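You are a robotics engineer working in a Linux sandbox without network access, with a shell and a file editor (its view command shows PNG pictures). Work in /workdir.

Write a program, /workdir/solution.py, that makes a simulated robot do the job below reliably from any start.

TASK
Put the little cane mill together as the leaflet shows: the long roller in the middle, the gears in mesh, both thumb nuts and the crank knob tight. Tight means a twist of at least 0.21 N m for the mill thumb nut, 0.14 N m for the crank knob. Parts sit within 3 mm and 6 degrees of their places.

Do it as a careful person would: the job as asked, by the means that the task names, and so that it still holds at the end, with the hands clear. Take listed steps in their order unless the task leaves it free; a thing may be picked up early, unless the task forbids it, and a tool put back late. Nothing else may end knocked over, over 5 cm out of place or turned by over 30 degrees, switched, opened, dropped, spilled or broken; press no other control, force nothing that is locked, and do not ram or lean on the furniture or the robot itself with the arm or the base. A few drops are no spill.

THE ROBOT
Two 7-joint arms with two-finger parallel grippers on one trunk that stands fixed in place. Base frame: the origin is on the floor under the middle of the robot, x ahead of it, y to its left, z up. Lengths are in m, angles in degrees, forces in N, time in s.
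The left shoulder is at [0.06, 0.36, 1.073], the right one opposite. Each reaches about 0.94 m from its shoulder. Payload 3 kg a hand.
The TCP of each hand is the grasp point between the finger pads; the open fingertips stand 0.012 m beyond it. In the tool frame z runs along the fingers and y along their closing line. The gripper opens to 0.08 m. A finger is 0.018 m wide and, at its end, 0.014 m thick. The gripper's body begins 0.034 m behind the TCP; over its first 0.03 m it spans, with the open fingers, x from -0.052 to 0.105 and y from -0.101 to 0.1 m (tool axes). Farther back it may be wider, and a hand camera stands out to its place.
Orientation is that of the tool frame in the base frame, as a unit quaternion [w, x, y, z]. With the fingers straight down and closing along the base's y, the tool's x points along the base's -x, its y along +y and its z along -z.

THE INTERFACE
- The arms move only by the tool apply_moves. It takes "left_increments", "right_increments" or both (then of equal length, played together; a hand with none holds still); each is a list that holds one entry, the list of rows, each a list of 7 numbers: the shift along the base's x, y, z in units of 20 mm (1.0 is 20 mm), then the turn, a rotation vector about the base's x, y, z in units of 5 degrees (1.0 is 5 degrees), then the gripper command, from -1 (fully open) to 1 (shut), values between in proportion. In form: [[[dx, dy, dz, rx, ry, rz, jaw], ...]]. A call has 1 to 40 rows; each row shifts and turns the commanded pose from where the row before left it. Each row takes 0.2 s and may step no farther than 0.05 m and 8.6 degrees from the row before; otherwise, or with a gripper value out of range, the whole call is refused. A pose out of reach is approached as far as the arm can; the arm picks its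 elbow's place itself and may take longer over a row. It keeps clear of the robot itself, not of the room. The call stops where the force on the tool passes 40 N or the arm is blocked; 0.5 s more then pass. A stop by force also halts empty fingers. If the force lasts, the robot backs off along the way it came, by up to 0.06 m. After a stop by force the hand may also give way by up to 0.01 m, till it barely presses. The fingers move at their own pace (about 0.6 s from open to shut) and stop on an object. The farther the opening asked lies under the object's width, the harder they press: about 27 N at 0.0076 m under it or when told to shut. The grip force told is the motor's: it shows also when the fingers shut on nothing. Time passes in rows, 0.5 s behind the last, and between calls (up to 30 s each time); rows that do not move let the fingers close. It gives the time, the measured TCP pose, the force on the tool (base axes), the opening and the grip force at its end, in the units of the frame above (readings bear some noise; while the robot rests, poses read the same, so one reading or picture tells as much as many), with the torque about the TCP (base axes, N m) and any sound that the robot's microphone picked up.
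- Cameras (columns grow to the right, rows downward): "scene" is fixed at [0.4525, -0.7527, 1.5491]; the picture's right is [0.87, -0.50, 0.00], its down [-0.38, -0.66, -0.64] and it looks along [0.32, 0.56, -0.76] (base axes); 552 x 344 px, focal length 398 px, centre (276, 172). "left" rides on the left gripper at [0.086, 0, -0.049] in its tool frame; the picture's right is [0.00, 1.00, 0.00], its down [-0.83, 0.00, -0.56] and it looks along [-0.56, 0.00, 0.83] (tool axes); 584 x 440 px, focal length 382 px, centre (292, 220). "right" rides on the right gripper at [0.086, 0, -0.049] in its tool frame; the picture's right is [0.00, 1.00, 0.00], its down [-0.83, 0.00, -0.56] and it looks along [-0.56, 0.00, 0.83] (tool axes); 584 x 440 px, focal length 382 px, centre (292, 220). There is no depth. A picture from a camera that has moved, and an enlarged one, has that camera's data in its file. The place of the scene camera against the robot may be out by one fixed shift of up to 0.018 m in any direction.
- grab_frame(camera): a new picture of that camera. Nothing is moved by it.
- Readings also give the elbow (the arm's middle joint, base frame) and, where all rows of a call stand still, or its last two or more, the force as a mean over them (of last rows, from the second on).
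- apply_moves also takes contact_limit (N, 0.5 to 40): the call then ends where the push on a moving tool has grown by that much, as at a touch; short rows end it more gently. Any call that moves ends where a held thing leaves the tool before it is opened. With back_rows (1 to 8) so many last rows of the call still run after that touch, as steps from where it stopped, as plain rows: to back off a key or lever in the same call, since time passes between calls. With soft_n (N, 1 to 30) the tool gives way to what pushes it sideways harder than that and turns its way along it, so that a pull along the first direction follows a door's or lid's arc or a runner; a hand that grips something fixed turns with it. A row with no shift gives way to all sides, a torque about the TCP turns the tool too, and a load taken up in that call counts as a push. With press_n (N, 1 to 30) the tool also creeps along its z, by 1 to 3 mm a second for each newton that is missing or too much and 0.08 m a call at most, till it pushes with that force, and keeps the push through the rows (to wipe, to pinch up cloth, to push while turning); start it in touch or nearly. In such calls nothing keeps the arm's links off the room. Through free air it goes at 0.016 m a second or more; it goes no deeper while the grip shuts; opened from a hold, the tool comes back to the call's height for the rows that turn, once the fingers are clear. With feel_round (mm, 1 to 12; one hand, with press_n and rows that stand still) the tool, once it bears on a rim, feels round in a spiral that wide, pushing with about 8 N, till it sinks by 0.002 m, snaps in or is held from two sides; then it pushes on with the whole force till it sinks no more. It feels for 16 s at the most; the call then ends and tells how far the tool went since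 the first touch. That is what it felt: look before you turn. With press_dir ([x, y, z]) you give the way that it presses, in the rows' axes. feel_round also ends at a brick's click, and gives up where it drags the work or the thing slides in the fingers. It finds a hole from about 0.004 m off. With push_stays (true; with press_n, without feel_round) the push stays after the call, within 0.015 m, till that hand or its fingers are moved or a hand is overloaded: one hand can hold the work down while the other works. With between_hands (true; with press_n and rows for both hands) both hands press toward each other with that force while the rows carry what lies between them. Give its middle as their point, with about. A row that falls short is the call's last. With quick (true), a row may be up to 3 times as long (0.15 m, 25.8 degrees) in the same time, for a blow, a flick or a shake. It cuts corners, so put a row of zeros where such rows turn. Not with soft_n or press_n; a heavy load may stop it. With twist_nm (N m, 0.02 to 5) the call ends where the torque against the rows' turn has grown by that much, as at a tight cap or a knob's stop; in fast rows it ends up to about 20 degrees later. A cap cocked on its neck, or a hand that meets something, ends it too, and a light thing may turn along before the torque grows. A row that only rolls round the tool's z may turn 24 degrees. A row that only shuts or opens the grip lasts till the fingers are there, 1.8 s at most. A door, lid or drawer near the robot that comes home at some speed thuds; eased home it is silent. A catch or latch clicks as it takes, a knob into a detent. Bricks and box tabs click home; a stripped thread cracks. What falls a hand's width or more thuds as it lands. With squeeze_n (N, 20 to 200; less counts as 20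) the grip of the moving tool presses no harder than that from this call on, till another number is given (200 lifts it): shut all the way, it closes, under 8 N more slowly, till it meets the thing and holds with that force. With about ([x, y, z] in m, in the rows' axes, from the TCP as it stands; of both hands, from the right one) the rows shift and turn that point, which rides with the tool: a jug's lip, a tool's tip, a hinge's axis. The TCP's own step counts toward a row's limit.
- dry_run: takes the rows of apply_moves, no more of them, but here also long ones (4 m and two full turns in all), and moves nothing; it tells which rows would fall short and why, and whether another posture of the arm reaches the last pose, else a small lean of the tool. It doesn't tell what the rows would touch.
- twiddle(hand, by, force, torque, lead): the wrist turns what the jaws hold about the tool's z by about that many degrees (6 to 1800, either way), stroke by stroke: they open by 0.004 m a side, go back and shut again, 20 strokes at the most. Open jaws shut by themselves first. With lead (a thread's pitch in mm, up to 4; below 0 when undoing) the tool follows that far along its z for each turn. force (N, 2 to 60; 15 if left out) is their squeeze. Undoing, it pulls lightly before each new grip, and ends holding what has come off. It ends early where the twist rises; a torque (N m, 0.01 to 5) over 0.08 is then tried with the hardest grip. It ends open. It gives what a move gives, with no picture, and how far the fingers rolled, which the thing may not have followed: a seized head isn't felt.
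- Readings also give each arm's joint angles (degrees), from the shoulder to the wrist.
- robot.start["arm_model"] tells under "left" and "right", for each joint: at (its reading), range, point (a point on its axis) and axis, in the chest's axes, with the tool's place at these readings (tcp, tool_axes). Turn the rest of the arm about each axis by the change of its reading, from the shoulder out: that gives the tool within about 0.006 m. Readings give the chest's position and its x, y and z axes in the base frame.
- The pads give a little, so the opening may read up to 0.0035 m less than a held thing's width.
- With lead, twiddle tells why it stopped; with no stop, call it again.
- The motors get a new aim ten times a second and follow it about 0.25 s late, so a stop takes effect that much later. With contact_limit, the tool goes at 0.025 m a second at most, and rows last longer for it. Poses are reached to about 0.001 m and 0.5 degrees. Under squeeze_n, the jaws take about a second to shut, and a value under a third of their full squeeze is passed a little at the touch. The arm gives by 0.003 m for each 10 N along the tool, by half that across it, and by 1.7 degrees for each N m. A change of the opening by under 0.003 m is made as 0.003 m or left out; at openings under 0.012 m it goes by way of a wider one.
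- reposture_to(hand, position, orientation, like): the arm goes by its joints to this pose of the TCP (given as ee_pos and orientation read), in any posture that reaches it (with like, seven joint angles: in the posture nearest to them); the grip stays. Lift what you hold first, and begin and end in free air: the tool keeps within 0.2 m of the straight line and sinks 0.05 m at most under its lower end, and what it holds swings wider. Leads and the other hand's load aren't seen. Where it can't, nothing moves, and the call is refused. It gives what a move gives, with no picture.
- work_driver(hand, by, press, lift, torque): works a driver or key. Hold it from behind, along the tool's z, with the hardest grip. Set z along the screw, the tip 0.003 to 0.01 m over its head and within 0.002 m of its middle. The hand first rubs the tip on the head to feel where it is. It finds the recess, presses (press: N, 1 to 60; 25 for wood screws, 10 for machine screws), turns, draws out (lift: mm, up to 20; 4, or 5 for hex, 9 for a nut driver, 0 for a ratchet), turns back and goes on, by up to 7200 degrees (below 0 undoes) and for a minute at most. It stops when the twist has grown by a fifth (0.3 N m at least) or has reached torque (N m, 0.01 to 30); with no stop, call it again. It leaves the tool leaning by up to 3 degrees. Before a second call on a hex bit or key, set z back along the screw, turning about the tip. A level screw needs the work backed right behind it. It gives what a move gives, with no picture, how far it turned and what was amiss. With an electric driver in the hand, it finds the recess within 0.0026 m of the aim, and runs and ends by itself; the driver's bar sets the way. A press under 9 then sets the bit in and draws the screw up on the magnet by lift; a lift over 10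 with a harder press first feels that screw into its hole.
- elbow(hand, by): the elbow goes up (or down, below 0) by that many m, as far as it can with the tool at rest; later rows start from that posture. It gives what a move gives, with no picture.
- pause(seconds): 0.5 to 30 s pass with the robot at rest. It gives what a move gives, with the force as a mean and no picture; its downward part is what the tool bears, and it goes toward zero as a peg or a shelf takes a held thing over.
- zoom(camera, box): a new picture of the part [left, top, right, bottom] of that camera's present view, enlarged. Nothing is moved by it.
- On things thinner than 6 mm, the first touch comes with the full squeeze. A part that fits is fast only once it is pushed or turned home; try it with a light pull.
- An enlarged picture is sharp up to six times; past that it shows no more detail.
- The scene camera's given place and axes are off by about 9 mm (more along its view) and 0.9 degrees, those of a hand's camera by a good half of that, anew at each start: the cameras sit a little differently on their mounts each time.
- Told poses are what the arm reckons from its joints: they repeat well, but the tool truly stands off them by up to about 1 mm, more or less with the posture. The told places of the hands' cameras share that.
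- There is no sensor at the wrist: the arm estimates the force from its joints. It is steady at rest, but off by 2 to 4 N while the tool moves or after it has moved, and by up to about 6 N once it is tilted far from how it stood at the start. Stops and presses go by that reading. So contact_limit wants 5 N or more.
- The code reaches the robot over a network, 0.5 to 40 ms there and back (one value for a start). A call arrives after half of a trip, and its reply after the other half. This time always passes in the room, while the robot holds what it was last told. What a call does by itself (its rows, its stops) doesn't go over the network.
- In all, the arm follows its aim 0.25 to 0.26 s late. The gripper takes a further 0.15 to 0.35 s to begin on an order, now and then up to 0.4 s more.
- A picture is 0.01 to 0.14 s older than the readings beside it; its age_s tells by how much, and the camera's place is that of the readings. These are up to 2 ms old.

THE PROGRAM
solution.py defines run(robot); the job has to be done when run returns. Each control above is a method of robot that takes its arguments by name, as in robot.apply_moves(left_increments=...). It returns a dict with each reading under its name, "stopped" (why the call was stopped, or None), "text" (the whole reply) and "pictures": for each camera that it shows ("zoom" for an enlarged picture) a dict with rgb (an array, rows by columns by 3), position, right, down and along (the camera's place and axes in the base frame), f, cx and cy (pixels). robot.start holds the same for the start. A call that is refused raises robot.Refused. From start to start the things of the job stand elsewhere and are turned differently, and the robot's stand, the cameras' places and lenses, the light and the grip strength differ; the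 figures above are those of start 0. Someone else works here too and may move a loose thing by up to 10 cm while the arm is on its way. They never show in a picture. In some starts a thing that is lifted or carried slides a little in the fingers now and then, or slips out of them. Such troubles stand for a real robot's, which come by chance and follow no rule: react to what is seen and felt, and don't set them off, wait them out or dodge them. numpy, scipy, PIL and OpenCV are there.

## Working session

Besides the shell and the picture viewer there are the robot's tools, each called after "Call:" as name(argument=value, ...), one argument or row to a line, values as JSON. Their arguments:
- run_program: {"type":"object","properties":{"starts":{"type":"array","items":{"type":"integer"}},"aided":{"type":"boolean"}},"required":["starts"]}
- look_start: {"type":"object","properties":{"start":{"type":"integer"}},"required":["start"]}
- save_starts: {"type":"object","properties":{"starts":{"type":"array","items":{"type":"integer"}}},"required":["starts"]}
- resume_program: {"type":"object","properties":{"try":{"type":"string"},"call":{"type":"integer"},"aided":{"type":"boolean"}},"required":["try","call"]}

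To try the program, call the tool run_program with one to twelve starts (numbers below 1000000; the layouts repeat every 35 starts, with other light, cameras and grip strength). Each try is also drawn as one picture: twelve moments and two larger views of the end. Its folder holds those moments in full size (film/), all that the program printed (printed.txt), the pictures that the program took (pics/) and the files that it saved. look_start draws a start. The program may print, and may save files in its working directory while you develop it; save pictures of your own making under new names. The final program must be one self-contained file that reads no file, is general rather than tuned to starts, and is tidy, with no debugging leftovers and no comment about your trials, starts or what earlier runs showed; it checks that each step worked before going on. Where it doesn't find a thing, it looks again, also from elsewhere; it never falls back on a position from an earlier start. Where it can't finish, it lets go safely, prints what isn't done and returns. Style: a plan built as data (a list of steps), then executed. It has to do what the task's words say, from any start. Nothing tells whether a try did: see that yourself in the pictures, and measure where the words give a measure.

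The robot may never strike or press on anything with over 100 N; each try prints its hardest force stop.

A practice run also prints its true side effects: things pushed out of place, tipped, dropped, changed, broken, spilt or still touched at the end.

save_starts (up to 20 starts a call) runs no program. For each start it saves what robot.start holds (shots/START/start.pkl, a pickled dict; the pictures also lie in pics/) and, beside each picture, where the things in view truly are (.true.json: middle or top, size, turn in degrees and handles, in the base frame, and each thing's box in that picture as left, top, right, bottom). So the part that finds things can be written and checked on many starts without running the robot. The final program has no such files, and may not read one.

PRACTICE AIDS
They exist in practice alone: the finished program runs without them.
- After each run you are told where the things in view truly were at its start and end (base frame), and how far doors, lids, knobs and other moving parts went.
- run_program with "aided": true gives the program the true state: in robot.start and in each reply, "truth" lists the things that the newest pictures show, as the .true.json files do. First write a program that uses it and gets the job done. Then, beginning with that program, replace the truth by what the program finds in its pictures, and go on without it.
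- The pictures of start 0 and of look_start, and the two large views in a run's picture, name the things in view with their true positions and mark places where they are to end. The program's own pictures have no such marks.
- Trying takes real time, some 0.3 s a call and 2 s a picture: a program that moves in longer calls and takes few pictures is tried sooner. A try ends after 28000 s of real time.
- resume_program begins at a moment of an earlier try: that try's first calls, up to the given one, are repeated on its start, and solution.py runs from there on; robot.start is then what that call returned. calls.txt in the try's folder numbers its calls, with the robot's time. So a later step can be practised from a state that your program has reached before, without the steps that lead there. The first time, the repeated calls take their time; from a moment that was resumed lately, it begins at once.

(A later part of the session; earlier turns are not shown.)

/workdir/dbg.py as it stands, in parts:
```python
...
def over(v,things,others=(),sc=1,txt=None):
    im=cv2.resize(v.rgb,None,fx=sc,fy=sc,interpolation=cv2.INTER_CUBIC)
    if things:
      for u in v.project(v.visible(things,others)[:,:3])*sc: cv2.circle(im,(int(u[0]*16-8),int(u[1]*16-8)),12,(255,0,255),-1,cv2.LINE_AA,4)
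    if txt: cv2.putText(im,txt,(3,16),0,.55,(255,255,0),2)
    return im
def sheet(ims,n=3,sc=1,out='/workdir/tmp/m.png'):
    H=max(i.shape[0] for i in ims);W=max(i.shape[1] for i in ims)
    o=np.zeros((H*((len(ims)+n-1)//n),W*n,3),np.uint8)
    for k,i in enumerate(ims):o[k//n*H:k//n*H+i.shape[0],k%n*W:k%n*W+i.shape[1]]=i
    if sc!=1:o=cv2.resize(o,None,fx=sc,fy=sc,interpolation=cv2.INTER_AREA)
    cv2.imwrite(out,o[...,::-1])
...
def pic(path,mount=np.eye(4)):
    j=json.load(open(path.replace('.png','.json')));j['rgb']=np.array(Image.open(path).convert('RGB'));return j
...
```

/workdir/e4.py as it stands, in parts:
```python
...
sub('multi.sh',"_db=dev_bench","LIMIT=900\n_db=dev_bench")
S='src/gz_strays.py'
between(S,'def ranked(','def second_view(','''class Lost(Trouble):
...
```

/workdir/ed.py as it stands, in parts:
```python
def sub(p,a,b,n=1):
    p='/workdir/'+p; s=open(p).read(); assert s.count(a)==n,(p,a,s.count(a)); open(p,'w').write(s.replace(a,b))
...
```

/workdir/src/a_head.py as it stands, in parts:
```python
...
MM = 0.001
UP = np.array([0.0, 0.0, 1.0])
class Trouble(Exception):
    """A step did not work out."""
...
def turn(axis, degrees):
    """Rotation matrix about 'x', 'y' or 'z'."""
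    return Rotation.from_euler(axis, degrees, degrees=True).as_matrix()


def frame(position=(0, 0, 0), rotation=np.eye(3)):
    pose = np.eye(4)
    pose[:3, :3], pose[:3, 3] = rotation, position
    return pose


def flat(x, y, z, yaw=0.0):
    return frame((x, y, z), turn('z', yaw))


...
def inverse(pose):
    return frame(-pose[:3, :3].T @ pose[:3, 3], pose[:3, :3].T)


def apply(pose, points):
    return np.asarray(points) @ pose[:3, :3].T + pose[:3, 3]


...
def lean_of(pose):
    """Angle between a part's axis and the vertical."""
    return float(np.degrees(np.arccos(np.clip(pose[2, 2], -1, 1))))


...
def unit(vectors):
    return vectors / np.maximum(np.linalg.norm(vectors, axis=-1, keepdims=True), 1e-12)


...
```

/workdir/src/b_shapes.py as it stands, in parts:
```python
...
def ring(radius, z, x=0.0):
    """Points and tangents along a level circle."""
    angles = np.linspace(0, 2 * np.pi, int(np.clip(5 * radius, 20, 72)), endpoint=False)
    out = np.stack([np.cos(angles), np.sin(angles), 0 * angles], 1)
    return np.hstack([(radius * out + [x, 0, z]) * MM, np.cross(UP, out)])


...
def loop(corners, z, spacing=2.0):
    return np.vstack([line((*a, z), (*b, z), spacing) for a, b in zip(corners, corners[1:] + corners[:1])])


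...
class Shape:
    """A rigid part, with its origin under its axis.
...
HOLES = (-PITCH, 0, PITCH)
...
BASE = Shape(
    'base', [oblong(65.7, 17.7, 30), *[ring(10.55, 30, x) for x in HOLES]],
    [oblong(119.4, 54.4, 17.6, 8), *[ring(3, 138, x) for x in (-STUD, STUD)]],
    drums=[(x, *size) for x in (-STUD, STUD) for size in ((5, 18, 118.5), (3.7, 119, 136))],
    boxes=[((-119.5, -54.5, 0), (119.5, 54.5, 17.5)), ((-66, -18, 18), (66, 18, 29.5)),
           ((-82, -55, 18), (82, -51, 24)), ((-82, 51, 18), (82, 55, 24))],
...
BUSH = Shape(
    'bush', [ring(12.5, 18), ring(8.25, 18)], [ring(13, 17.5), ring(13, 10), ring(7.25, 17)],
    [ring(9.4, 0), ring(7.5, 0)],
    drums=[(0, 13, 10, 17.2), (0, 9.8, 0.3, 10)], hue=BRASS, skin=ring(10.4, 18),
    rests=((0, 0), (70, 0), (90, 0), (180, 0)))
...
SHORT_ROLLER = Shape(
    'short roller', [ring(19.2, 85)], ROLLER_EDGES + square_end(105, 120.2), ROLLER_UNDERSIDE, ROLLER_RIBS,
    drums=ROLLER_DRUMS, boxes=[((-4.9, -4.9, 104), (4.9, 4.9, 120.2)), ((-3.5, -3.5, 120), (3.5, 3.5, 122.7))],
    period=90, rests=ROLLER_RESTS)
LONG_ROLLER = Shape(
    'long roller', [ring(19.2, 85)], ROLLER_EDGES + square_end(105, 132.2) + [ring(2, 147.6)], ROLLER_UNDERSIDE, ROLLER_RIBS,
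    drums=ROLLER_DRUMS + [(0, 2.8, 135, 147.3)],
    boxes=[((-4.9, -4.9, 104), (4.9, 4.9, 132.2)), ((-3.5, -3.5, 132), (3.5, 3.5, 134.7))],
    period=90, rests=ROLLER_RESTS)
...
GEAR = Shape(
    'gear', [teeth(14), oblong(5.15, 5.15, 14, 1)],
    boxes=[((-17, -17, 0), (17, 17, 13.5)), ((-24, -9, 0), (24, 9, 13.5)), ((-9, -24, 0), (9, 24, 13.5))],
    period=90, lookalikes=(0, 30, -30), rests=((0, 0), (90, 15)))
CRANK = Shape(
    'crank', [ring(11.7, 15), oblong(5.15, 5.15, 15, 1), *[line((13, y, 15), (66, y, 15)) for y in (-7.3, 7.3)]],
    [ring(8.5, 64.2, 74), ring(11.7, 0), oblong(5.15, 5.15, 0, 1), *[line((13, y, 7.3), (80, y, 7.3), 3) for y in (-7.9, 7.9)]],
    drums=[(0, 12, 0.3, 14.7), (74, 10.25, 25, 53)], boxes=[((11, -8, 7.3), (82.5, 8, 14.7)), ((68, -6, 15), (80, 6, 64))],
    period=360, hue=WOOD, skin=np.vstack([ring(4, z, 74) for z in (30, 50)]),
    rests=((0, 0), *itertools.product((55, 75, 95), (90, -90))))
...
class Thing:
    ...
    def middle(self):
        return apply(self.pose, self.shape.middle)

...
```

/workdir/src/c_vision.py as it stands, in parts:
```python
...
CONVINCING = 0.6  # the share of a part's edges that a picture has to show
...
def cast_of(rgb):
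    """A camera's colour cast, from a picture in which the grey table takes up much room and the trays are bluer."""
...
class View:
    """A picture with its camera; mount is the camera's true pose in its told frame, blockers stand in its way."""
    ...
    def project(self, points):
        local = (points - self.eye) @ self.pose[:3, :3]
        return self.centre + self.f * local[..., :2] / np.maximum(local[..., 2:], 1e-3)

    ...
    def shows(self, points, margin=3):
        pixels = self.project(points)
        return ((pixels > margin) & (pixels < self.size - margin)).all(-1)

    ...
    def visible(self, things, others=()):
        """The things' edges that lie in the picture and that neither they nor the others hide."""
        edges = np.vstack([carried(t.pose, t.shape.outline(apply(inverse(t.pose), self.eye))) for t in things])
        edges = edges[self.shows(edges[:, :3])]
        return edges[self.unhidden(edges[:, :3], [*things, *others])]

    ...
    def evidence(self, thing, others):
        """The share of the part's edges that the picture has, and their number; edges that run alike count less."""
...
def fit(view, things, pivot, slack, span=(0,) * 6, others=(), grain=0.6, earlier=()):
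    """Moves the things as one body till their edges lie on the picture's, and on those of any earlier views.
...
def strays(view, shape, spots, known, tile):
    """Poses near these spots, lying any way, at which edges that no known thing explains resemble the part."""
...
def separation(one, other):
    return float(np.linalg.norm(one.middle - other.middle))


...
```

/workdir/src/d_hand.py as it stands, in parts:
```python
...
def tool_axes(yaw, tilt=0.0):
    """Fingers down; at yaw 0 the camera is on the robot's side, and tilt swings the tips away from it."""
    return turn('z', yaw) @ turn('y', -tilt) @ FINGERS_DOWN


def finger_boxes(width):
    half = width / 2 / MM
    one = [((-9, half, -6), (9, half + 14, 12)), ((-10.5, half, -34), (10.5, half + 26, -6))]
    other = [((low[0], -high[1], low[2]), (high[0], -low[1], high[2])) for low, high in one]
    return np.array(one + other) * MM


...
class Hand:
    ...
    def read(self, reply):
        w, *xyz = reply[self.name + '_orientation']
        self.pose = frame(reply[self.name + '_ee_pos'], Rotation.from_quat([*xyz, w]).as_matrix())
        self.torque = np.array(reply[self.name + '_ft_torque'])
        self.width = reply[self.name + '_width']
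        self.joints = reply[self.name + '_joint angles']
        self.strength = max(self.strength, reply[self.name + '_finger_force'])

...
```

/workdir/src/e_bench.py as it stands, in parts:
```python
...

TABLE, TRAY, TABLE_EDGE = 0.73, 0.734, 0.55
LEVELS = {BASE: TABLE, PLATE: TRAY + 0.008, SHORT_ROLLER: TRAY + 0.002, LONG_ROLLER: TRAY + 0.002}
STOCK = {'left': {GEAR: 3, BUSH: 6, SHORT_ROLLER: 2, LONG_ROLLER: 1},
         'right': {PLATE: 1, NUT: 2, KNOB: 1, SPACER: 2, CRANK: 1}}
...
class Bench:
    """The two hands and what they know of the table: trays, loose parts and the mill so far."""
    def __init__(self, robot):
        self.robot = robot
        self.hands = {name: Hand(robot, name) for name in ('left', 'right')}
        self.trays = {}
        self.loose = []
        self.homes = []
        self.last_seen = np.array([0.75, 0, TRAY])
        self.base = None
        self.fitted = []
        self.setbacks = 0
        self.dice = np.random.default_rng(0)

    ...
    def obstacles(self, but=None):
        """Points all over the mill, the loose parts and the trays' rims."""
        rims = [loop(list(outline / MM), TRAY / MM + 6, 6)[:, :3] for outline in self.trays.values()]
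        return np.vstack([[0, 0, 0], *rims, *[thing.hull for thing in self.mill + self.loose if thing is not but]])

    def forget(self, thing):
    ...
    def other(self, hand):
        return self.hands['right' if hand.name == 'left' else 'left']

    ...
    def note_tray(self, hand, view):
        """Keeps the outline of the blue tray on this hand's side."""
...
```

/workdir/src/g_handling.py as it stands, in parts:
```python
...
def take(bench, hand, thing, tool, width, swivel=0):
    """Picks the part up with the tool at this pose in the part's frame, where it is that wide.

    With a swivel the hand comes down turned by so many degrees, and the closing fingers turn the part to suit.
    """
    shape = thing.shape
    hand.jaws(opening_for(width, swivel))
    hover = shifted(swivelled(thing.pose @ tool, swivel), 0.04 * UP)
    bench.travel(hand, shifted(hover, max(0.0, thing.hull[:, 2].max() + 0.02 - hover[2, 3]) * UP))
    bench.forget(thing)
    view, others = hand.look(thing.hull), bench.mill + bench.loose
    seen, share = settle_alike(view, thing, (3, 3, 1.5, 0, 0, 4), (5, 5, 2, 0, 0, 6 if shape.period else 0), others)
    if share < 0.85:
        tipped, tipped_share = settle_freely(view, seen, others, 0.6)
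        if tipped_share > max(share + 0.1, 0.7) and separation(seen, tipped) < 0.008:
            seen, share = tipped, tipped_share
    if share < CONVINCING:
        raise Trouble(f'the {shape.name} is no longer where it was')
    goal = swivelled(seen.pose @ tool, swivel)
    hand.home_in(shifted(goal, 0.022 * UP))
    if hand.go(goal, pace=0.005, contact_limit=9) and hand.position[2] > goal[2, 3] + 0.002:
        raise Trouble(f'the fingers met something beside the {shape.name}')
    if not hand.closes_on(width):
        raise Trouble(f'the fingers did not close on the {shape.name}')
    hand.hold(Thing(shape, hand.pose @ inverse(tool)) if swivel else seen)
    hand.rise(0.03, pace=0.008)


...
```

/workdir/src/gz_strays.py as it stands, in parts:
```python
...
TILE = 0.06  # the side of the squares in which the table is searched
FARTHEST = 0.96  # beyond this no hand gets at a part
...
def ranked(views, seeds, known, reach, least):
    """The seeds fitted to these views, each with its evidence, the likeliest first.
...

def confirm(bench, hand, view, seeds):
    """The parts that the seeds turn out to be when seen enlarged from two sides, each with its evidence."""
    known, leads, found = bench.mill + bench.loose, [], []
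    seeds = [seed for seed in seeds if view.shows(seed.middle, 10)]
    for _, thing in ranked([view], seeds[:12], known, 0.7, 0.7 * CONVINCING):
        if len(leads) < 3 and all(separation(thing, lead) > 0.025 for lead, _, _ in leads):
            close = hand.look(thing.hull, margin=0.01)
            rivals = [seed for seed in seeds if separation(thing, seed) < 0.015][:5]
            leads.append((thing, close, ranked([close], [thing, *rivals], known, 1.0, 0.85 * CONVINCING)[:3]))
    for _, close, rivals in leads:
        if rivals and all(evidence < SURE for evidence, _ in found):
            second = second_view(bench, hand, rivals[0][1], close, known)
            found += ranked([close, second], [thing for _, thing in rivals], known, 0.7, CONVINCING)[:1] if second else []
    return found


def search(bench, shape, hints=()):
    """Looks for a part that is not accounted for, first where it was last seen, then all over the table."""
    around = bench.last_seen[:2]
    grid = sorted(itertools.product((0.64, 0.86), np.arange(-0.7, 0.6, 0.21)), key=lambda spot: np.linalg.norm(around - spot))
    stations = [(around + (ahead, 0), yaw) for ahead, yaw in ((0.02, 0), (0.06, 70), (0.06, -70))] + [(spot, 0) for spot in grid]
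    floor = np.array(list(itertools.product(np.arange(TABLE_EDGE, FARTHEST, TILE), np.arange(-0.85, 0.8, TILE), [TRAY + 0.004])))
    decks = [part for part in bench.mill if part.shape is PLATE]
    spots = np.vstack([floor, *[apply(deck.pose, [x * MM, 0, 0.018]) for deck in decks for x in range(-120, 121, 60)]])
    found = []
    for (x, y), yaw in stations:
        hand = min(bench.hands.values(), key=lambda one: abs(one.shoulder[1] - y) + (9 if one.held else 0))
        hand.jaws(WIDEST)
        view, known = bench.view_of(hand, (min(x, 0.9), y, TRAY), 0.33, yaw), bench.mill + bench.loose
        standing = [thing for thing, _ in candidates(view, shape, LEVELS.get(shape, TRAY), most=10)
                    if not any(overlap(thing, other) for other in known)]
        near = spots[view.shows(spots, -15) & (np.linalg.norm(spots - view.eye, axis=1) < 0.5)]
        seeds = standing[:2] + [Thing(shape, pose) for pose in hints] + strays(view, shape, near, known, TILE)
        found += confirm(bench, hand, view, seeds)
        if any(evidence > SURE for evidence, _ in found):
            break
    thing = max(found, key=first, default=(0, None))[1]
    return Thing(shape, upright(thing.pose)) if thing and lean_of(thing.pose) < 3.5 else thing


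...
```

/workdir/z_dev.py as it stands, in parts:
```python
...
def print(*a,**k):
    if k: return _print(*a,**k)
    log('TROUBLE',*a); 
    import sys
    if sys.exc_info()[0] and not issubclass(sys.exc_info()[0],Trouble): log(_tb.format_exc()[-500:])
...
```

View /workdir/tmp/m.png

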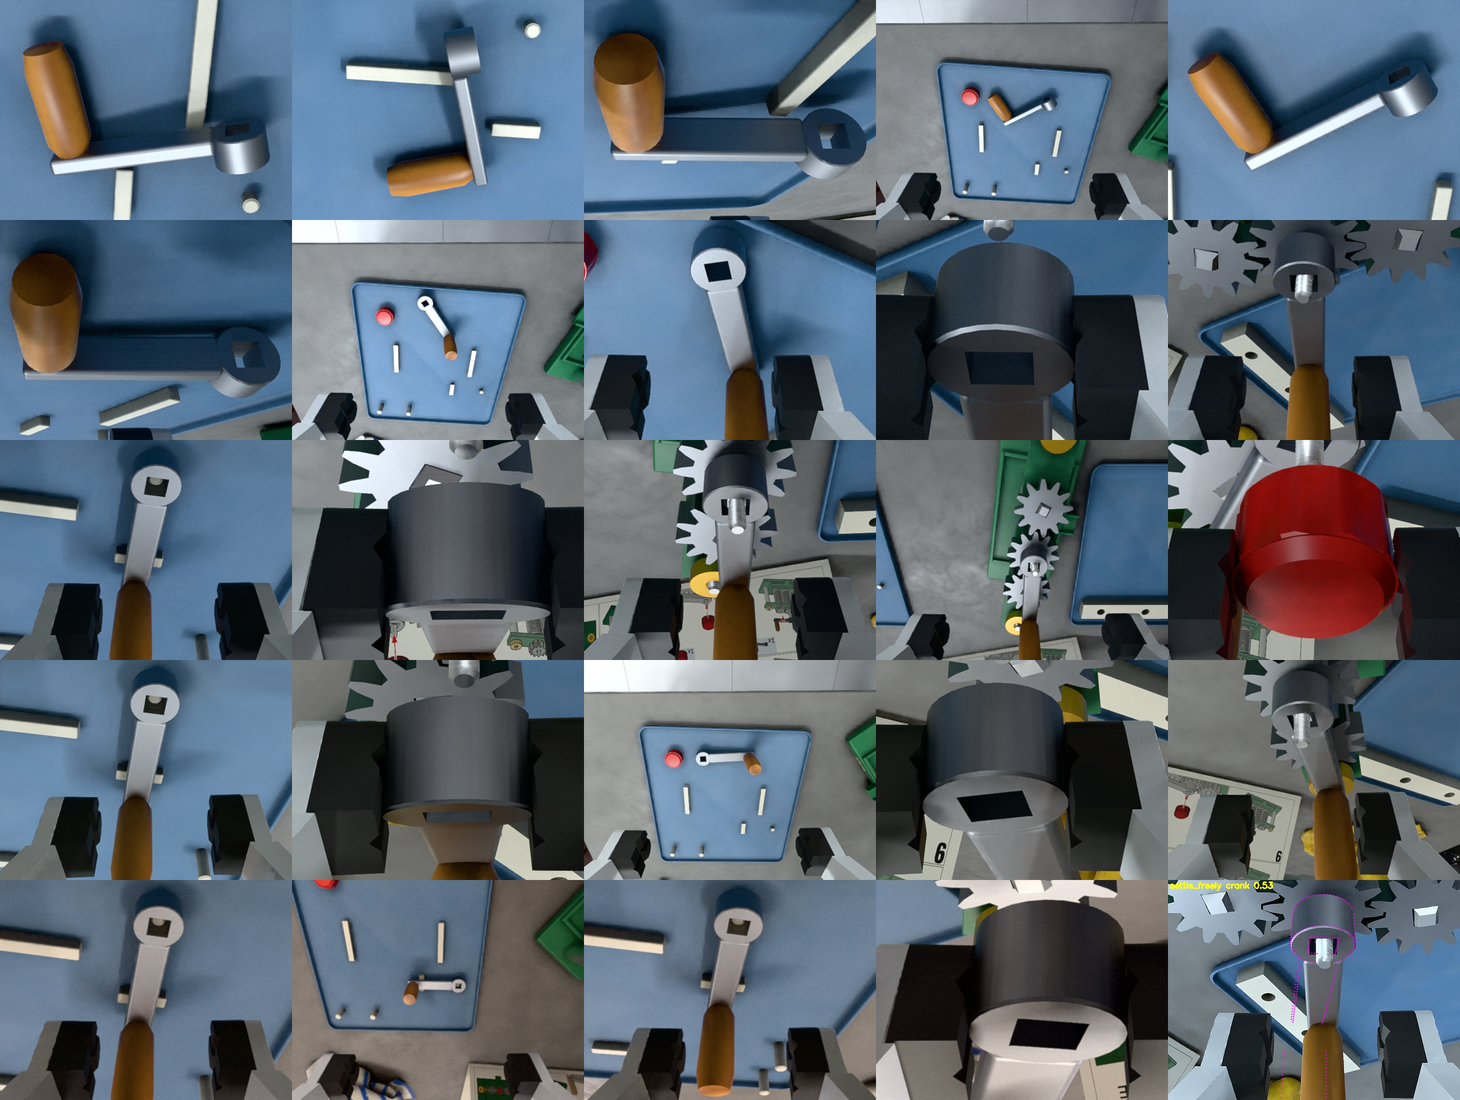

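```bash
cd /workdir && cat > tmp/t78.py <<'E'
exec(open('dbg.py').read())
ims=[]
for run,n,n0 in (('78','1000','989'),('85','1248','1237'),('89','1111','1100'),('89','1158','1146'),('84','1054','1043'),('81','1217','1209')):
    P='runs/077_start%s/pics/'%run
    st=View(pic(P+sorted([f for f in os.listdir(P) if f.endswith('right.png')],key=lambda f:int(f.split('_')[0]))[0]))
    v=View(pic(P+n+'_zoom.png'))
    lens=frame((0.086,0,-0.049),np.array([[0,1,0],[-.8290,0,-.5592],[-.5592,0,.8290]]).T)
    tool=v.told@inverse(lens)
    tilt=180-lean_of(tool)
    v.blockers=[Thing(Shape('fingers',[ring(1,0)],boxes=finger_boxes(0.022)/MM),tool)]
    res=[]
    for yaw in (0,10,-10):
      for pitch in range(-50,51,10):
        g=frame(np.array([0,0,15])*MM,tool_axes(yaw,round(tilt/10)*10)); pose=tool@frame(rotation=turn('y',pitch))@inverse(g)
        load=Thing(CRANK,pose)
        sideways = unit(np.cross(tool[:3, 1], load.pose[:3, 2]))
        pivot = frame(tool[:3,3], np.column_stack([sideways, np.cross(load.pose[:3, 2], sideways), load.pose[:3, 2]]))
        m,sh=fit(v,[load],pivot,(3,3,3,1,3,3),(6,4,6,0,5,0))
        res.append((sh,yaw,pitch,Thing(CRANK,m@pose)))
    res.sort(key=lambda r:-r[0])
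    print(run,n,'tool tilt %.0f'%tilt,[('%.2f'%r[0],r[1],r[2],'arm dz %.0f'%np.degrees(np.arcsin(r[3].pose[2,0])),len(v.visible([r[3]]))) for r in res[:3]])
    ims.append(over(v,[res[0][3]]))
sheet(ims,3,.8)
E
python3 tmp/t78.py; grep -A3 "gauge crank 0" runs/060_start53/log.txt | cut -c1-150; grep -h "gauge crank 0" runs/0[67]*/log.txt | awk 'NR%2==0' | cut -c27-110 | head -30
```

```text
78 1000 tool tilt 0 [('0.74', -10, 40, 'arm dz -36', 115), ('0.73', 0, 40, 'arm dz -36', 119), ('0.72', 10, 40, 'arm dz -35', 143)]
85 1248 tool tilt 1 [('0.95', 0, 20, 'arm dz -23', 174), ('0.89', 0, 30, 'arm dz -30', 173), ('0.85', 10, 30, 'arm dz -28', 178)]
89 1111 tool tilt 0 [('0.97', 0, 20, 'arm dz -23', 172), ('0.82', 0, 30, 'arm dz -32', 187), ('0.77', 10, 30, 'arm dz -32', 167)]
89 1158 tool tilt 10 [('0.88', -10, 0, 'arm dz -1', 162), ('0.88', -10, 10, 'arm dz -1', 162), ('0.88', -10, -10, 'arm dz -1', 162)]
84 1054 tool tilt 10 [('0.92', 10, -10, 'arm dz -1', 126), ('0.92', 10, 0, 'arm dz -1', 126), ('0.92', 10, 10, 'arm dz -1', 126)]
81 1217 tool tilt 1 [('0.97', 0, 0, 'arm dz -6', 141), ('0.97', 0, 10, 'arm dz -6', 141), ('0.94', 10, 10, 'arm dz -6', 134)]
1077 1832.6    fit gauge crank 0.43 d [ 0.4 -1.5 -0.9] [ 0.2  0.3 -1.1] [682.3 -12.6 909.6 y58.7 l0.4]
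1077 1832.6    fit gauge crank 0.59 d [2.1 0.7 2.5] [-0.2 11.1 -0.7] [680.0 -13.0 913.4 y58.9 l11.0]
1077 1832.6    in hand [ 0.2 -0.3  0.5] w 22.9
1077 1832.6 TROUBLE fit the crank at +0 mm, 142 mm up: the crank does not sit well in the fingers
1080 1836.7    set down right from [680.6 -11.8 986.4 y70 t0] to [639.5 -366.5 734.4 y79.9 l3.1] [639.2 -367.2 749.9 y90 t3] 0.0
--
1118 1915.1    fit gauge crank 0.41 d [-0.9  1.2  2.6] [ 0.  -0.5 -0.8] [679.4 -12.8 913.6 y58.8 l0.3]
1118 1915.1    fit gauge crank 0.58 d [-1.3  0.2  2.5] [ 0.1 12.2 -0.5] [677.8 -16.3 914.0 y59.3 l12.4]
1118 1915.1    in hand [ 0.3 -0.2  0.4] w 22.9
1118 1915.1 TROUBLE fit the crank at +0 mm, 142 mm up: the crank does not sit well in the fingers
1121 1919.4    set down right from [680.7 -12.1 987.4 y49 t0] to [697.6 -540.5 730.4 y-19.8 l3.2] [697.2 -540.0 745.7 y-30 t3] 0.0
--
1164 2013.8    fit gauge crank 0.85 d [-2.4  0.4  2.6] [0.2 1.  0.6] [682.7 -14.5 913.8 y150.1 l1.0]
1164 2013.8    fit gauge crank 0.86 d [-2.3  0.4  2.6] [0.2 1.  0.6] [682.7 -14.5 913.8 y150.1 l1.0]
1164 2013.8    in hand [ 1.9  0.  -2.8] w 23.7
1168 2021.0    lower short 0.1 dxy [ 0.3 -0.1] dF [0.2 1.3 4.9] [679.1 -12.4 884.5 y160 t2]
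1171 2023.7    fit check crank 0.80 d [0.8 0.4 0.4] [-0.2  4.1 -0.9] [680.7 -13.4 872.6 y149.2 l4.1]
rank 0.59 d [2.1 0.7 2.5] [-0.2 11.1 -0.7] [680.0 -13.0 913.4 y58.9 l11.0]
rank 0.58 d [-1.3  0.2  2.5] [ 0.1 12.2 -0.5] [677.8 -16.3 914.0 y59.3 l12.4]
rank 0.86 d [-2.3  0.4  2.6] [0.2 1.  0.6] [682.7 -14.5 913.8 y150.1 l1.0]
rank 0.95 d [-2.9 -0.2  2.3] [0.  1.1 0.5] [674.3 -78.1 913.7 y35.3 l1.1]
rank 0.89 d [-2.   0.3  3.1] [0.1 1.3 0.7] [670.0 -55.5 913.1 y-2.1 l1.3]
rank 0.86 d [-2.7  0.2  2.8] [-0.3  1.1 -0.2] [671.7 56.7 912.8 y51.6 l0.9]
rank 0.93 d [-1.  -0.   0.9] [-0.3 -0.2  0.8] [662.7 -135.5 912.2 y44.5 l0.8]
rank 0.89 d [-2.2  0.2  2.6] [0.2 1.4 0.8] [669.3 -117.5 912.1 y47.3 l1.5]
rank 0.84 d [-1.9  0.   1.9] [-0.3  0.5  0.7] [682.5 -91.3 911.9 y-37.1 l0.5]
rank 0.90 d [-1.8 -0.2  2.6] [0.  1.7 0.1] [663.8 -130.1 913.2 y50.3 l1.8]
rank 0.89 d [-1.3 -0.1  1.1] [-0.1 -0.1  0.7] [703.5 43.2 911.8 y34.4 l0.3]
rank 0.87 d [-2.7 -0.4  2.5] [0.1 1.4 0.6] [665.3 -41.6 913.8 y38.8 l1.7]
rank 0.76 d [-2.3  0.4  2.1] [ 0.2 -1.7 -0.2] [674.1 -49.6 912.5 y52.5 l1.8]
rank 0.92 d [-1.6 -0.4  1.4] [-0.3 -0.7  0.8] [672.9 -66.8 913.1 y-5.6 l1.1]
rank 0.93 d [-0.2 -0.6  0.3] [0.3 1.3 0.2] [681.9 -48.2 910.5 y73.0 l1.4]
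rank 0.91 d [-1.1  0.6  1.2] [-0.1  1.4  0.4] [680.4 -44.3 911.7 y-19.2 l1.7]
rank 0.87 d [-2.5 -0.2  2.6] [0.3 1.1 0.9] [673.0 -48.3 915.0 y-6.2 l1.0]
rank 0.87 d [-2.8 -0.4  2.3] [-0.   1.3  0.3] [675.7 -58.7 911.7 y-2.7 l1.2]
rank 0.73 d [-1.9  0.2  2.4] [ 0.1  2.  -0.3] [662.3 -129.1 913.9 y-37.7 l1.9]
rank 0.91 d [-0.9  0.5  0.8] [-0.1  1.4 -0.5] [674.6 -53.0 911.2 y-5.3 l1.3]
rank 0.90 d [-1.2 -0.5  0.8] [-0.2 -0.4  0.6] [676.4 43.3 909.5 y53.3 l0.5]
rank 0.91 d [-3.   0.   2.6] [-0.   1.3  0.2] [676.5 63.8 913.6 y42.8 l1.2]
rank 0.85 d [-2.5  0.6  2.9] [-0.1  1.4  0.6] [671.9 -49.8 913.0 y0.5 l1.3]
rank 0.95 d [-1.9 -0.4  2.1] [0.  1.3 0.9] [674.7 -62.5 912.0 y-4.9 l1.3]
rank 0.89 d [-1.5  0.6  3. ] [-0.5  5.2 -0.6] [676.6 -52.0 913.1 y45.1 l5.3]
rank 0.95 d [-1.7 -0.1  1.7] [-0.4  1.7  0. ] [680.4 -50.2 911.9 y66.9 l2.1]
```

View /workdir/tmp/m.png

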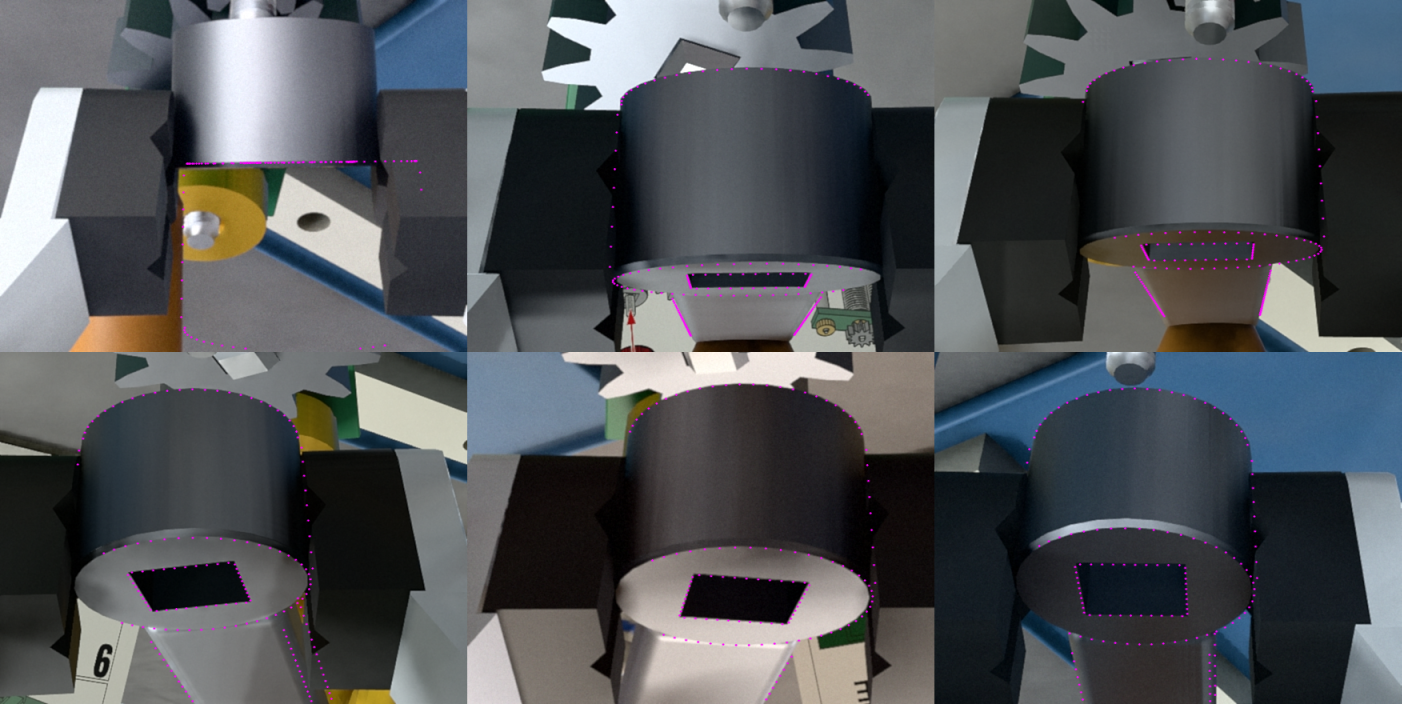

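```bash
cd /workdir && cat > tmp/t78b.py <<'E'
exec(open('dbg.py').read())
P='runs/077_start78/pics/'
L=sorted([f for f in os.listdir(P) if f.endswith('right.png')],key=lambda f:int(f.split('_')[0])); print(L[:12])
class H: pass
class R: pass
b=Bench.__new__(Bench); b.trays={}
lens=frame((0.086,0,-0.049),np.array([[0,1,0],[-.8290,0,-.5592],[-.5592,0,.8290]]).T)
v=View(pic(P+'1025_right.png')); v.cast=cast_of(v.rgb); h=H(); h.name='right'; h.width=.08; h.pose=v.told@inverse(lens)
b.note_tray(h,v); o=b.trays['right']; print(cv2.minAreaRect(o))
ims=[]
for n in ('1026_zoom','1077_zoom','1043_zoom','1032_zoom'):
    w=View(pic(P+n+'.png')); im=w.rgb.copy()
    pts=loop(list(o/MM),TRAY/MM+6,6)[:,:3]
    for u in w.project(pts[w.shows(pts)]): cv2.circle(im,tuple(int(x) for x in u),2,(255,0,255),-1)
    pts=pts+[0.006,0,0]
    for u in w.project(pts[w.shows(pts)]): cv2.circle(im,tuple(int(x) for x in u),2,(255,255,0),-1)
    ims.append(im)
    c=Thing(CRANK,flat(0.635,-0.345,TRAY,-96))
sheet(ims,2,1)
E
python3 tmp/t78b.py; python3 - <<'E'
import json,glob
for f in glob.glob('/workdir/shots/*/pics/*scene*.true.json')[:40]:
    j=json.load(open(f)); j=j if isinstance(j,list) else j.get('things',j)
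    t=[x for x in j if 'tray' in str(x)]
    if t: print(t); break
E
```

```text
['000_right.png', '064_right.png', '068_right.png', '073_right.png', '078_right.png', '083_right.png', '088_right.png', '092_right.png', '097_right.png', '100_right.png', '119_right.png', '124_right.png']
((0.7453407049179077, -0.36825692653656006), (0.3009539544582367, 0.27163589000701904), 0.004440020304173231)
```

View /workdir/tmp/m.png

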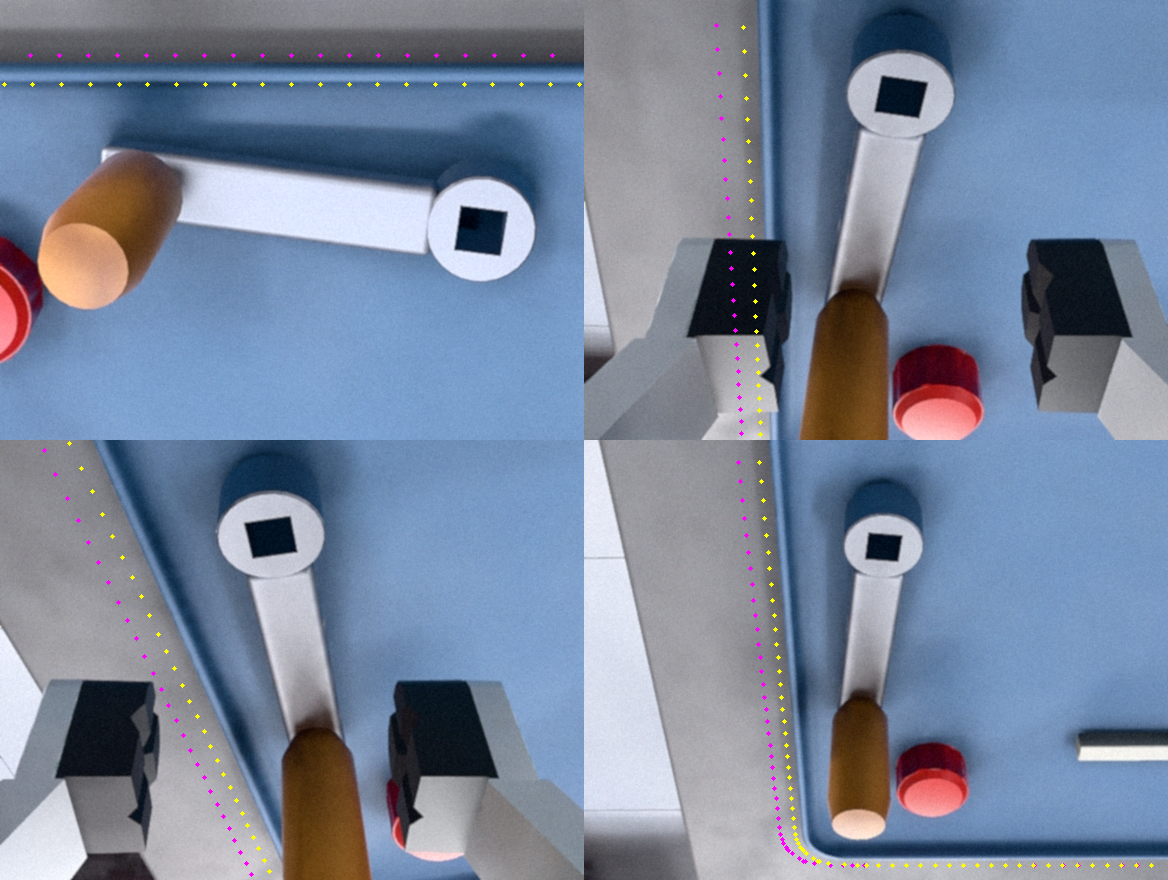

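```bash
cd /workdir; grep -h -B1 "! apply_moves" runs/0[67]*/log.txt | grep -B1 -i "40 N\|passed\|force on" | cut -c1-140 | tail -24; cat > tmp/t82.py <<'E'
exec(open('dbg.py').read())
import sys
from multiprocessing import Pool
P='runs/077_start82/pics/'
base=flat(0.721,0.022,0.73,-62)
known=[Thing(BASE,base)]+[Thing(BUSH,base@flat(x*MM,0,0.02)) for x in HOLES]+[Thing(SHORT_ROLLER,base@flat(x*MM,0,0.022)) for x in (-42,42)]
known+=[Thing(BUSH,flat(*p,TRAY)) for p in((.792,.337),(.716,.302),(.781,.221))]+[Thing(GEAR,flat(*p,TRAY,-86)) for p in((.641,.382),(.646,.298),(.652,.213))]
def job(a):
    n,z=a
    floor = np.array(list(itertools.product(np.arange(TABLE_EDGE, FARTHEST, TILE), np.arange(-0.85, 0.8, TILE), [z])))
    v=View(pic(P+n+'.png')); v.cast=cast_of(v.rgb)
    near = floor[v.shows(floor, -15) & (np.linalg.norm(floor - v.eye, axis=1) < 0.5)]
    s=strays(v,LONG_ROLLER,near,known,TILE)
    kept=[]
    for t in s:
        if sum(separation(t,k)<0.04 for k in kept)<2: kept.append(t)
    ok=lambda t:np.linalg.norm(t.middle[:2]-(.882,.09))<.015
    return n,z,[(k,round(lean_of(t.pose))) for k,t in enumerate(s[:60]) if ok(t)],[k for k,t in enumerate(kept) if ok(t)],[tuple((t.middle[:2]*1e3).astype(int).tolist()) for t in s[:10]]
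with Pool(4) as p:
    for r in p.map(job,list(itertools.product(('321_left','333_left','341_left'),(0.738,0.731)))): print(*r)
E
nproc; OMP_NUM_THREADS=1 python3 tmp/t82.py
```

```text
 513  748.8    found bush None real 488
 515  758.2    ! apply_moves {} stopped in row 28 (left hand): the force on the tool passed its limit at 40 
2
321_left 0.738 [(11, 100), (57, 90)] [11, 42] [(752, 19), (866, 251), (740, 61), (860, 229), (720, 5), (812, 189), (788, 21), (758, 107), (776, 45), (826, 191)]
321_left 0.731 [(0, 90), (30, 80), (35, 100), (36, 100)] [0, 25] [(880, 89), (738, 49), (742, 59), (870, 235), (758, 107), (722, 1), (774, 49), (828, 189), (870, 249), (852, 229)]
333_left 0.738 [(10, 100), (33, 90)] [9, 29] [(780, 15), (834, 109), (680, -100), (762, 39), (938, 147), (850, 267), (850, 235), (938, 43), (936, 25), (938, 15)]
333_left 0.731 [(0, 90), (26, 100), (33, 80)] [0] [(880, 89), (904, 133), (836, 101), (834, 111), (696, -32), (854, 231), (898, 73), (762, 105), (738, -12), (778, 5)]
341_left 0.738 [(2, 100), (11, 90), (57, 100)] [2, 10] [(756, 19), (742, 61), (878, 93), (868, 237), (860, 231), (856, 185), (834, 105), (826, 189), (866, 251), (926, 319)]
341_left 0.731 [(0, 90), (8, 80), (38, 100), (41, 100)] [0, 8] [(880, 91), (758, 19), (732, 59), (872, 255), (866, 233), (836, 191), (838, 103), (828, 185), (880, 91), (898, 217)]
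```

```bash
cd /workdir && cp -r src src_077 && cat > tmp/e1.py <<'E'
exec(open('ed.py').read())
S='src/gz_strays.py'
sub(S,'''def confirm(bench, hand, view, seeds):
    """The parts that the seeds turn out to be when seen enlarged from two sides, each with its evidence."""
    known, leads, found = bench.mill + bench.loose, [], []
    seeds = [seed for seed in seeds if view.shows(seed.middle, 10)]
    for _, thing in ranked([view], seeds[:12], known, 0.7, 0.7 * CONVINCING):
''','''def confirm(bench, hand, view, *kinds):
    """The parts that the best seeds of each kind turn out to be when seen enlarged from two sides, with their evidence."""
    known, leads, found = bench.mill + bench.loose, [], []
    kinds = [[seed for seed in kind if view.shows(seed.middle, 10)] for kind in kinds]
    seeds = [seed for kind in kinds for seed in kind]
    for _, thing in ranked([view], [seed for kind in kinds for seed in kind[:14]], known, 0.7, 0.7 * CONVINCING):
''')
sub(S,'''    floor = np.array(list(itertools.product(np.arange(TABLE_EDGE, FARTHEST, TILE), np.arange(-0.85, 0.8, TILE), [TRAY + 0.004])))
''','''    floor = [(*spot, bench.level_at(spot) + 0.001)
             for spot in itertools.product(np.arange(TABLE_EDGE, FARTHEST, TILE), np.arange(-0.85, 0.8, TILE))]
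''')
sub(S,'''        seeds = standing[:2] + [Thing(shape, pose) for pose in hints] + strays(view, shape, near, known, TILE)
        found += confirm(bench, hand, view, seeds)
''','''        found += confirm(bench, hand, view, standing[:2], [Thing(shape, pose) for pose in hints],
                         strays(view, shape, near, known, TILE))
''')
B='src/e_bench.py'
sub(B,'''        self.homes = []
''','''        self.homes = []
        self.snags = []
''')
sub(B,'''        """Points all over the mill, the loose parts and the trays' rims."""
        rims = [loop(list(outline / MM), TRAY / MM + 6, 6)[:, :3] for outline in self.trays.values()]
        return np.vstack([[0, 0, 0], *rims, *[thing.hull for thing in self.mill + self.loose if thing is not but]])
''','''        """Points all over the mill, the loose parts and the trays' rims, and where the fingers have just met something."""
        outlines = [loop(list(outline / MM), TRAY / MM + 6, 6) for outline in self.trays.values()]
        rims = [edge[:, :3] + inset * np.cross(UP, edge[:, 3:]) for edge in outlines for inset in (0, RIM)]
        hulls = [thing.hull for thing in self.mill + self.loose if thing is not but]
        return np.vstack([[0, 0, 0], *rims, *hulls, *self.snags[-2:]])

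    def level_at(self, spot):
        """The level on which a part lies at this spot."""
        return TRAY if any(cv2.pointPolygonTest(outline, spot, True) > -0.02 for outline in self.trays.values()) else TABLE
''')
sub(B,'''TABLE, TRAY, TABLE_EDGE = 0.73, 0.734, 0.55
''','''TABLE, TRAY, TABLE_EDGE = 0.73, 0.734, 0.55
RIM = 0.006  # the width of a tray's rim
''')
G='src/g_handling.py'
sub(G,'''        raise Trouble(f'the fingers met something beside the {shape.name}')
''','''        bench.snags.append(apply(hand.pose, np.array([(0, side * (hand.width / 2 + 0.011), 0.012) for side in (-1, 1)])))
        raise Trouble(f'the fingers met something beside the {shape.name}')
    bench.snags = []
''')
E
cat ed.py; cat src/a_head.py | sed -n '20,90p'; grep -n "obstacles(" src/f_tow.py
```

```text
def sub(p,a,b,n=1):
    p='/workdir/'+p; s=open(p).read(); assert s.count(a)==n,(p,a,s.count(a)); open(p,'w').write(s.replace(a,b))
def between(p,a,b,new):
    p='/workdir/'+p; s=open(p).read(); i=s.index(a); j=s.index(b,i) if b else len(s); open(p,'w').write(s[:i]+new+s[j:])
class Trouble(Exception):
    """A step did not work out."""


# ---------------------------------------------------------------- poses

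def turn(axis, degrees):
    """Rotation matrix about 'x', 'y' or 'z'."""
    return Rotation.from_euler(axis, degrees, degrees=True).as_matrix()


def frame(position=(0, 0, 0), rotation=np.eye(3)):
    pose = np.eye(4)
    pose[:3, :3], pose[:3, 3] = rotation, position
    return pose


def flat(x, y, z, yaw=0.0):
    return frame((x, y, z), turn('z', yaw))


def shifted(pose, shift):
    return frame(pose[:3, 3] + shift, pose[:3, :3])


def inverse(pose):
    return frame(-pose[:3, :3].T @ pose[:3, 3], pose[:3, :3].T)


def apply(pose, points):
    return np.asarray(points) @ pose[:3, :3].T + pose[:3, 3]


def yaw_of(pose):
    return float(np.degrees(np.arctan2(pose[1, 0], pose[0, 0])))


def upright(pose):
    return flat(*pose[:3, 3], yaw_of(pose))


def lean_of(pose):
    """Angle between a part's axis and the vertical."""
    return float(np.degrees(np.arccos(np.clip(pose[2, 2], -1, 1))))


def heading(degrees):
    return np.array([np.cos(np.radians(degrees)), np.sin(np.radians(degrees)), 0.0])


def wrap(angle, period=360.0):
    return (angle + period / 2) % period - period / 2


def unit(vectors):
    return vectors / np.maximum(np.linalg.norm(vectors, axis=-1, keepdims=True), 1e-12)


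def first(row):
    return row[0]


def apart(a, b):
    """Horizontal distance of two poses."""
    return float(np.linalg.norm(a[:2, 3] - b[:2, 3]))
```

```bash
cd /workdir && python3 - <<'E'
import glob,re,collections
rows=[];other=collections.defaultdict(list)
for f in sorted(glob.glob('runs/0[4-7]*/log.txt')):
    L=open(f).read().split('\n'); g=None
    for i,l in enumerate(L):
        if ' grip w' in l: g=l
        m=re.search(r'fit gauge (.*?) (\d\.\d\d) d .* l([\d.]+)\]',l)
        if m and 'fit gauge' in L[i-1] and g:
            if m[1]=='crank':
                k=re.search(r'grip w ([\d.]+) F (\d+) \[\S+ \S+ (\S+) y(\S+) t(\d+)',g); w=re.search(r'w ([\d.]+)',L[i+1][20:])
                if k: rows.append((float(m[3]),f[5:-8],m[2],k[1],k[2],k[3],k[5],w and w[1]))
            elif float(m[2])>.6: other[m[1]].append(float(m[3]))
rows.sort(reverse=True)
print(len(rows))
for r in rows[:9]+rows[9::6]: print(*r)
for k,v in other.items(): print(k,len(v),sorted(v)[-6:])
E
```

```text
62
14.0 059_start45 0.84 23.2 34 752.4 6 23.2
12.4 060_start53 0.58 23.3 22 750.3 7 22.9
11.0 060_start53 0.59 23.7 22 747.1 0 22.9
6.2 051_start20 0.82 23.2 40 747.4 0 23.2
5.8 052_start23 0.79 23.4 29 748.6 0 23.2
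5.6 052_start24 0.88 23.2 35 747.4 5 23.2
5.3 074_start5089 0.89 23.3 32 746.6 0 23.1
3.8 051_start25 0.84 22.8 36 752.2 7 22.8
2.2 041_start5 0.97 22.8 22 746.0 0 22.8
2.1 074_start71 0.95 23.4 26 746.7 0 23.4
1.8 059_start49 0.72 23.2 32 746.4 0 23.2
1.5 060_start58 0.89 23.5 24 746.3 0 23.5
1.4 059_start48 0.97 22.8 46 746.5 0 22.8
1.3 074_start5082 0.95 23.2 44 745.7 0 23.2
1.2 074_start5061 0.91 23.0 45 746.7 0 23.0
1.2 051_start29 0.89 23.2 32 746.9 0 23.2
0.9 060_start56 0.86 23.2 40 746.6 0 23.2
0.5 074_start5046 0.90 23.1 38 748.0 7 23.1
gear 194 [1.7, 1.8, 2.0, 2.4, 3.1, 15.5]
crank knob 62 [1.6, 1.7, 2.0, 89.6, 89.7, 179.8]
bush 487 [178.0, 178.5, 178.6, 178.6, 179.0, 179.7]
short roller 194 [2.0, 2.1, 2.1, 2.2, 2.5, 2.7]
long roller 90 [2.0, 2.3, 2.4, 2.5, 2.8, 2.9]
spacer 170 [2.1, 2.7, 2.8, 3.1, 3.3, 4.9]
top plate 73 [0.8, 1.0, 2.2, 4.0, 4.1, 4.8]
thumb nut 126 [0.8, 0.8, 2.0, 90.5, 92.4, 178.1]
```

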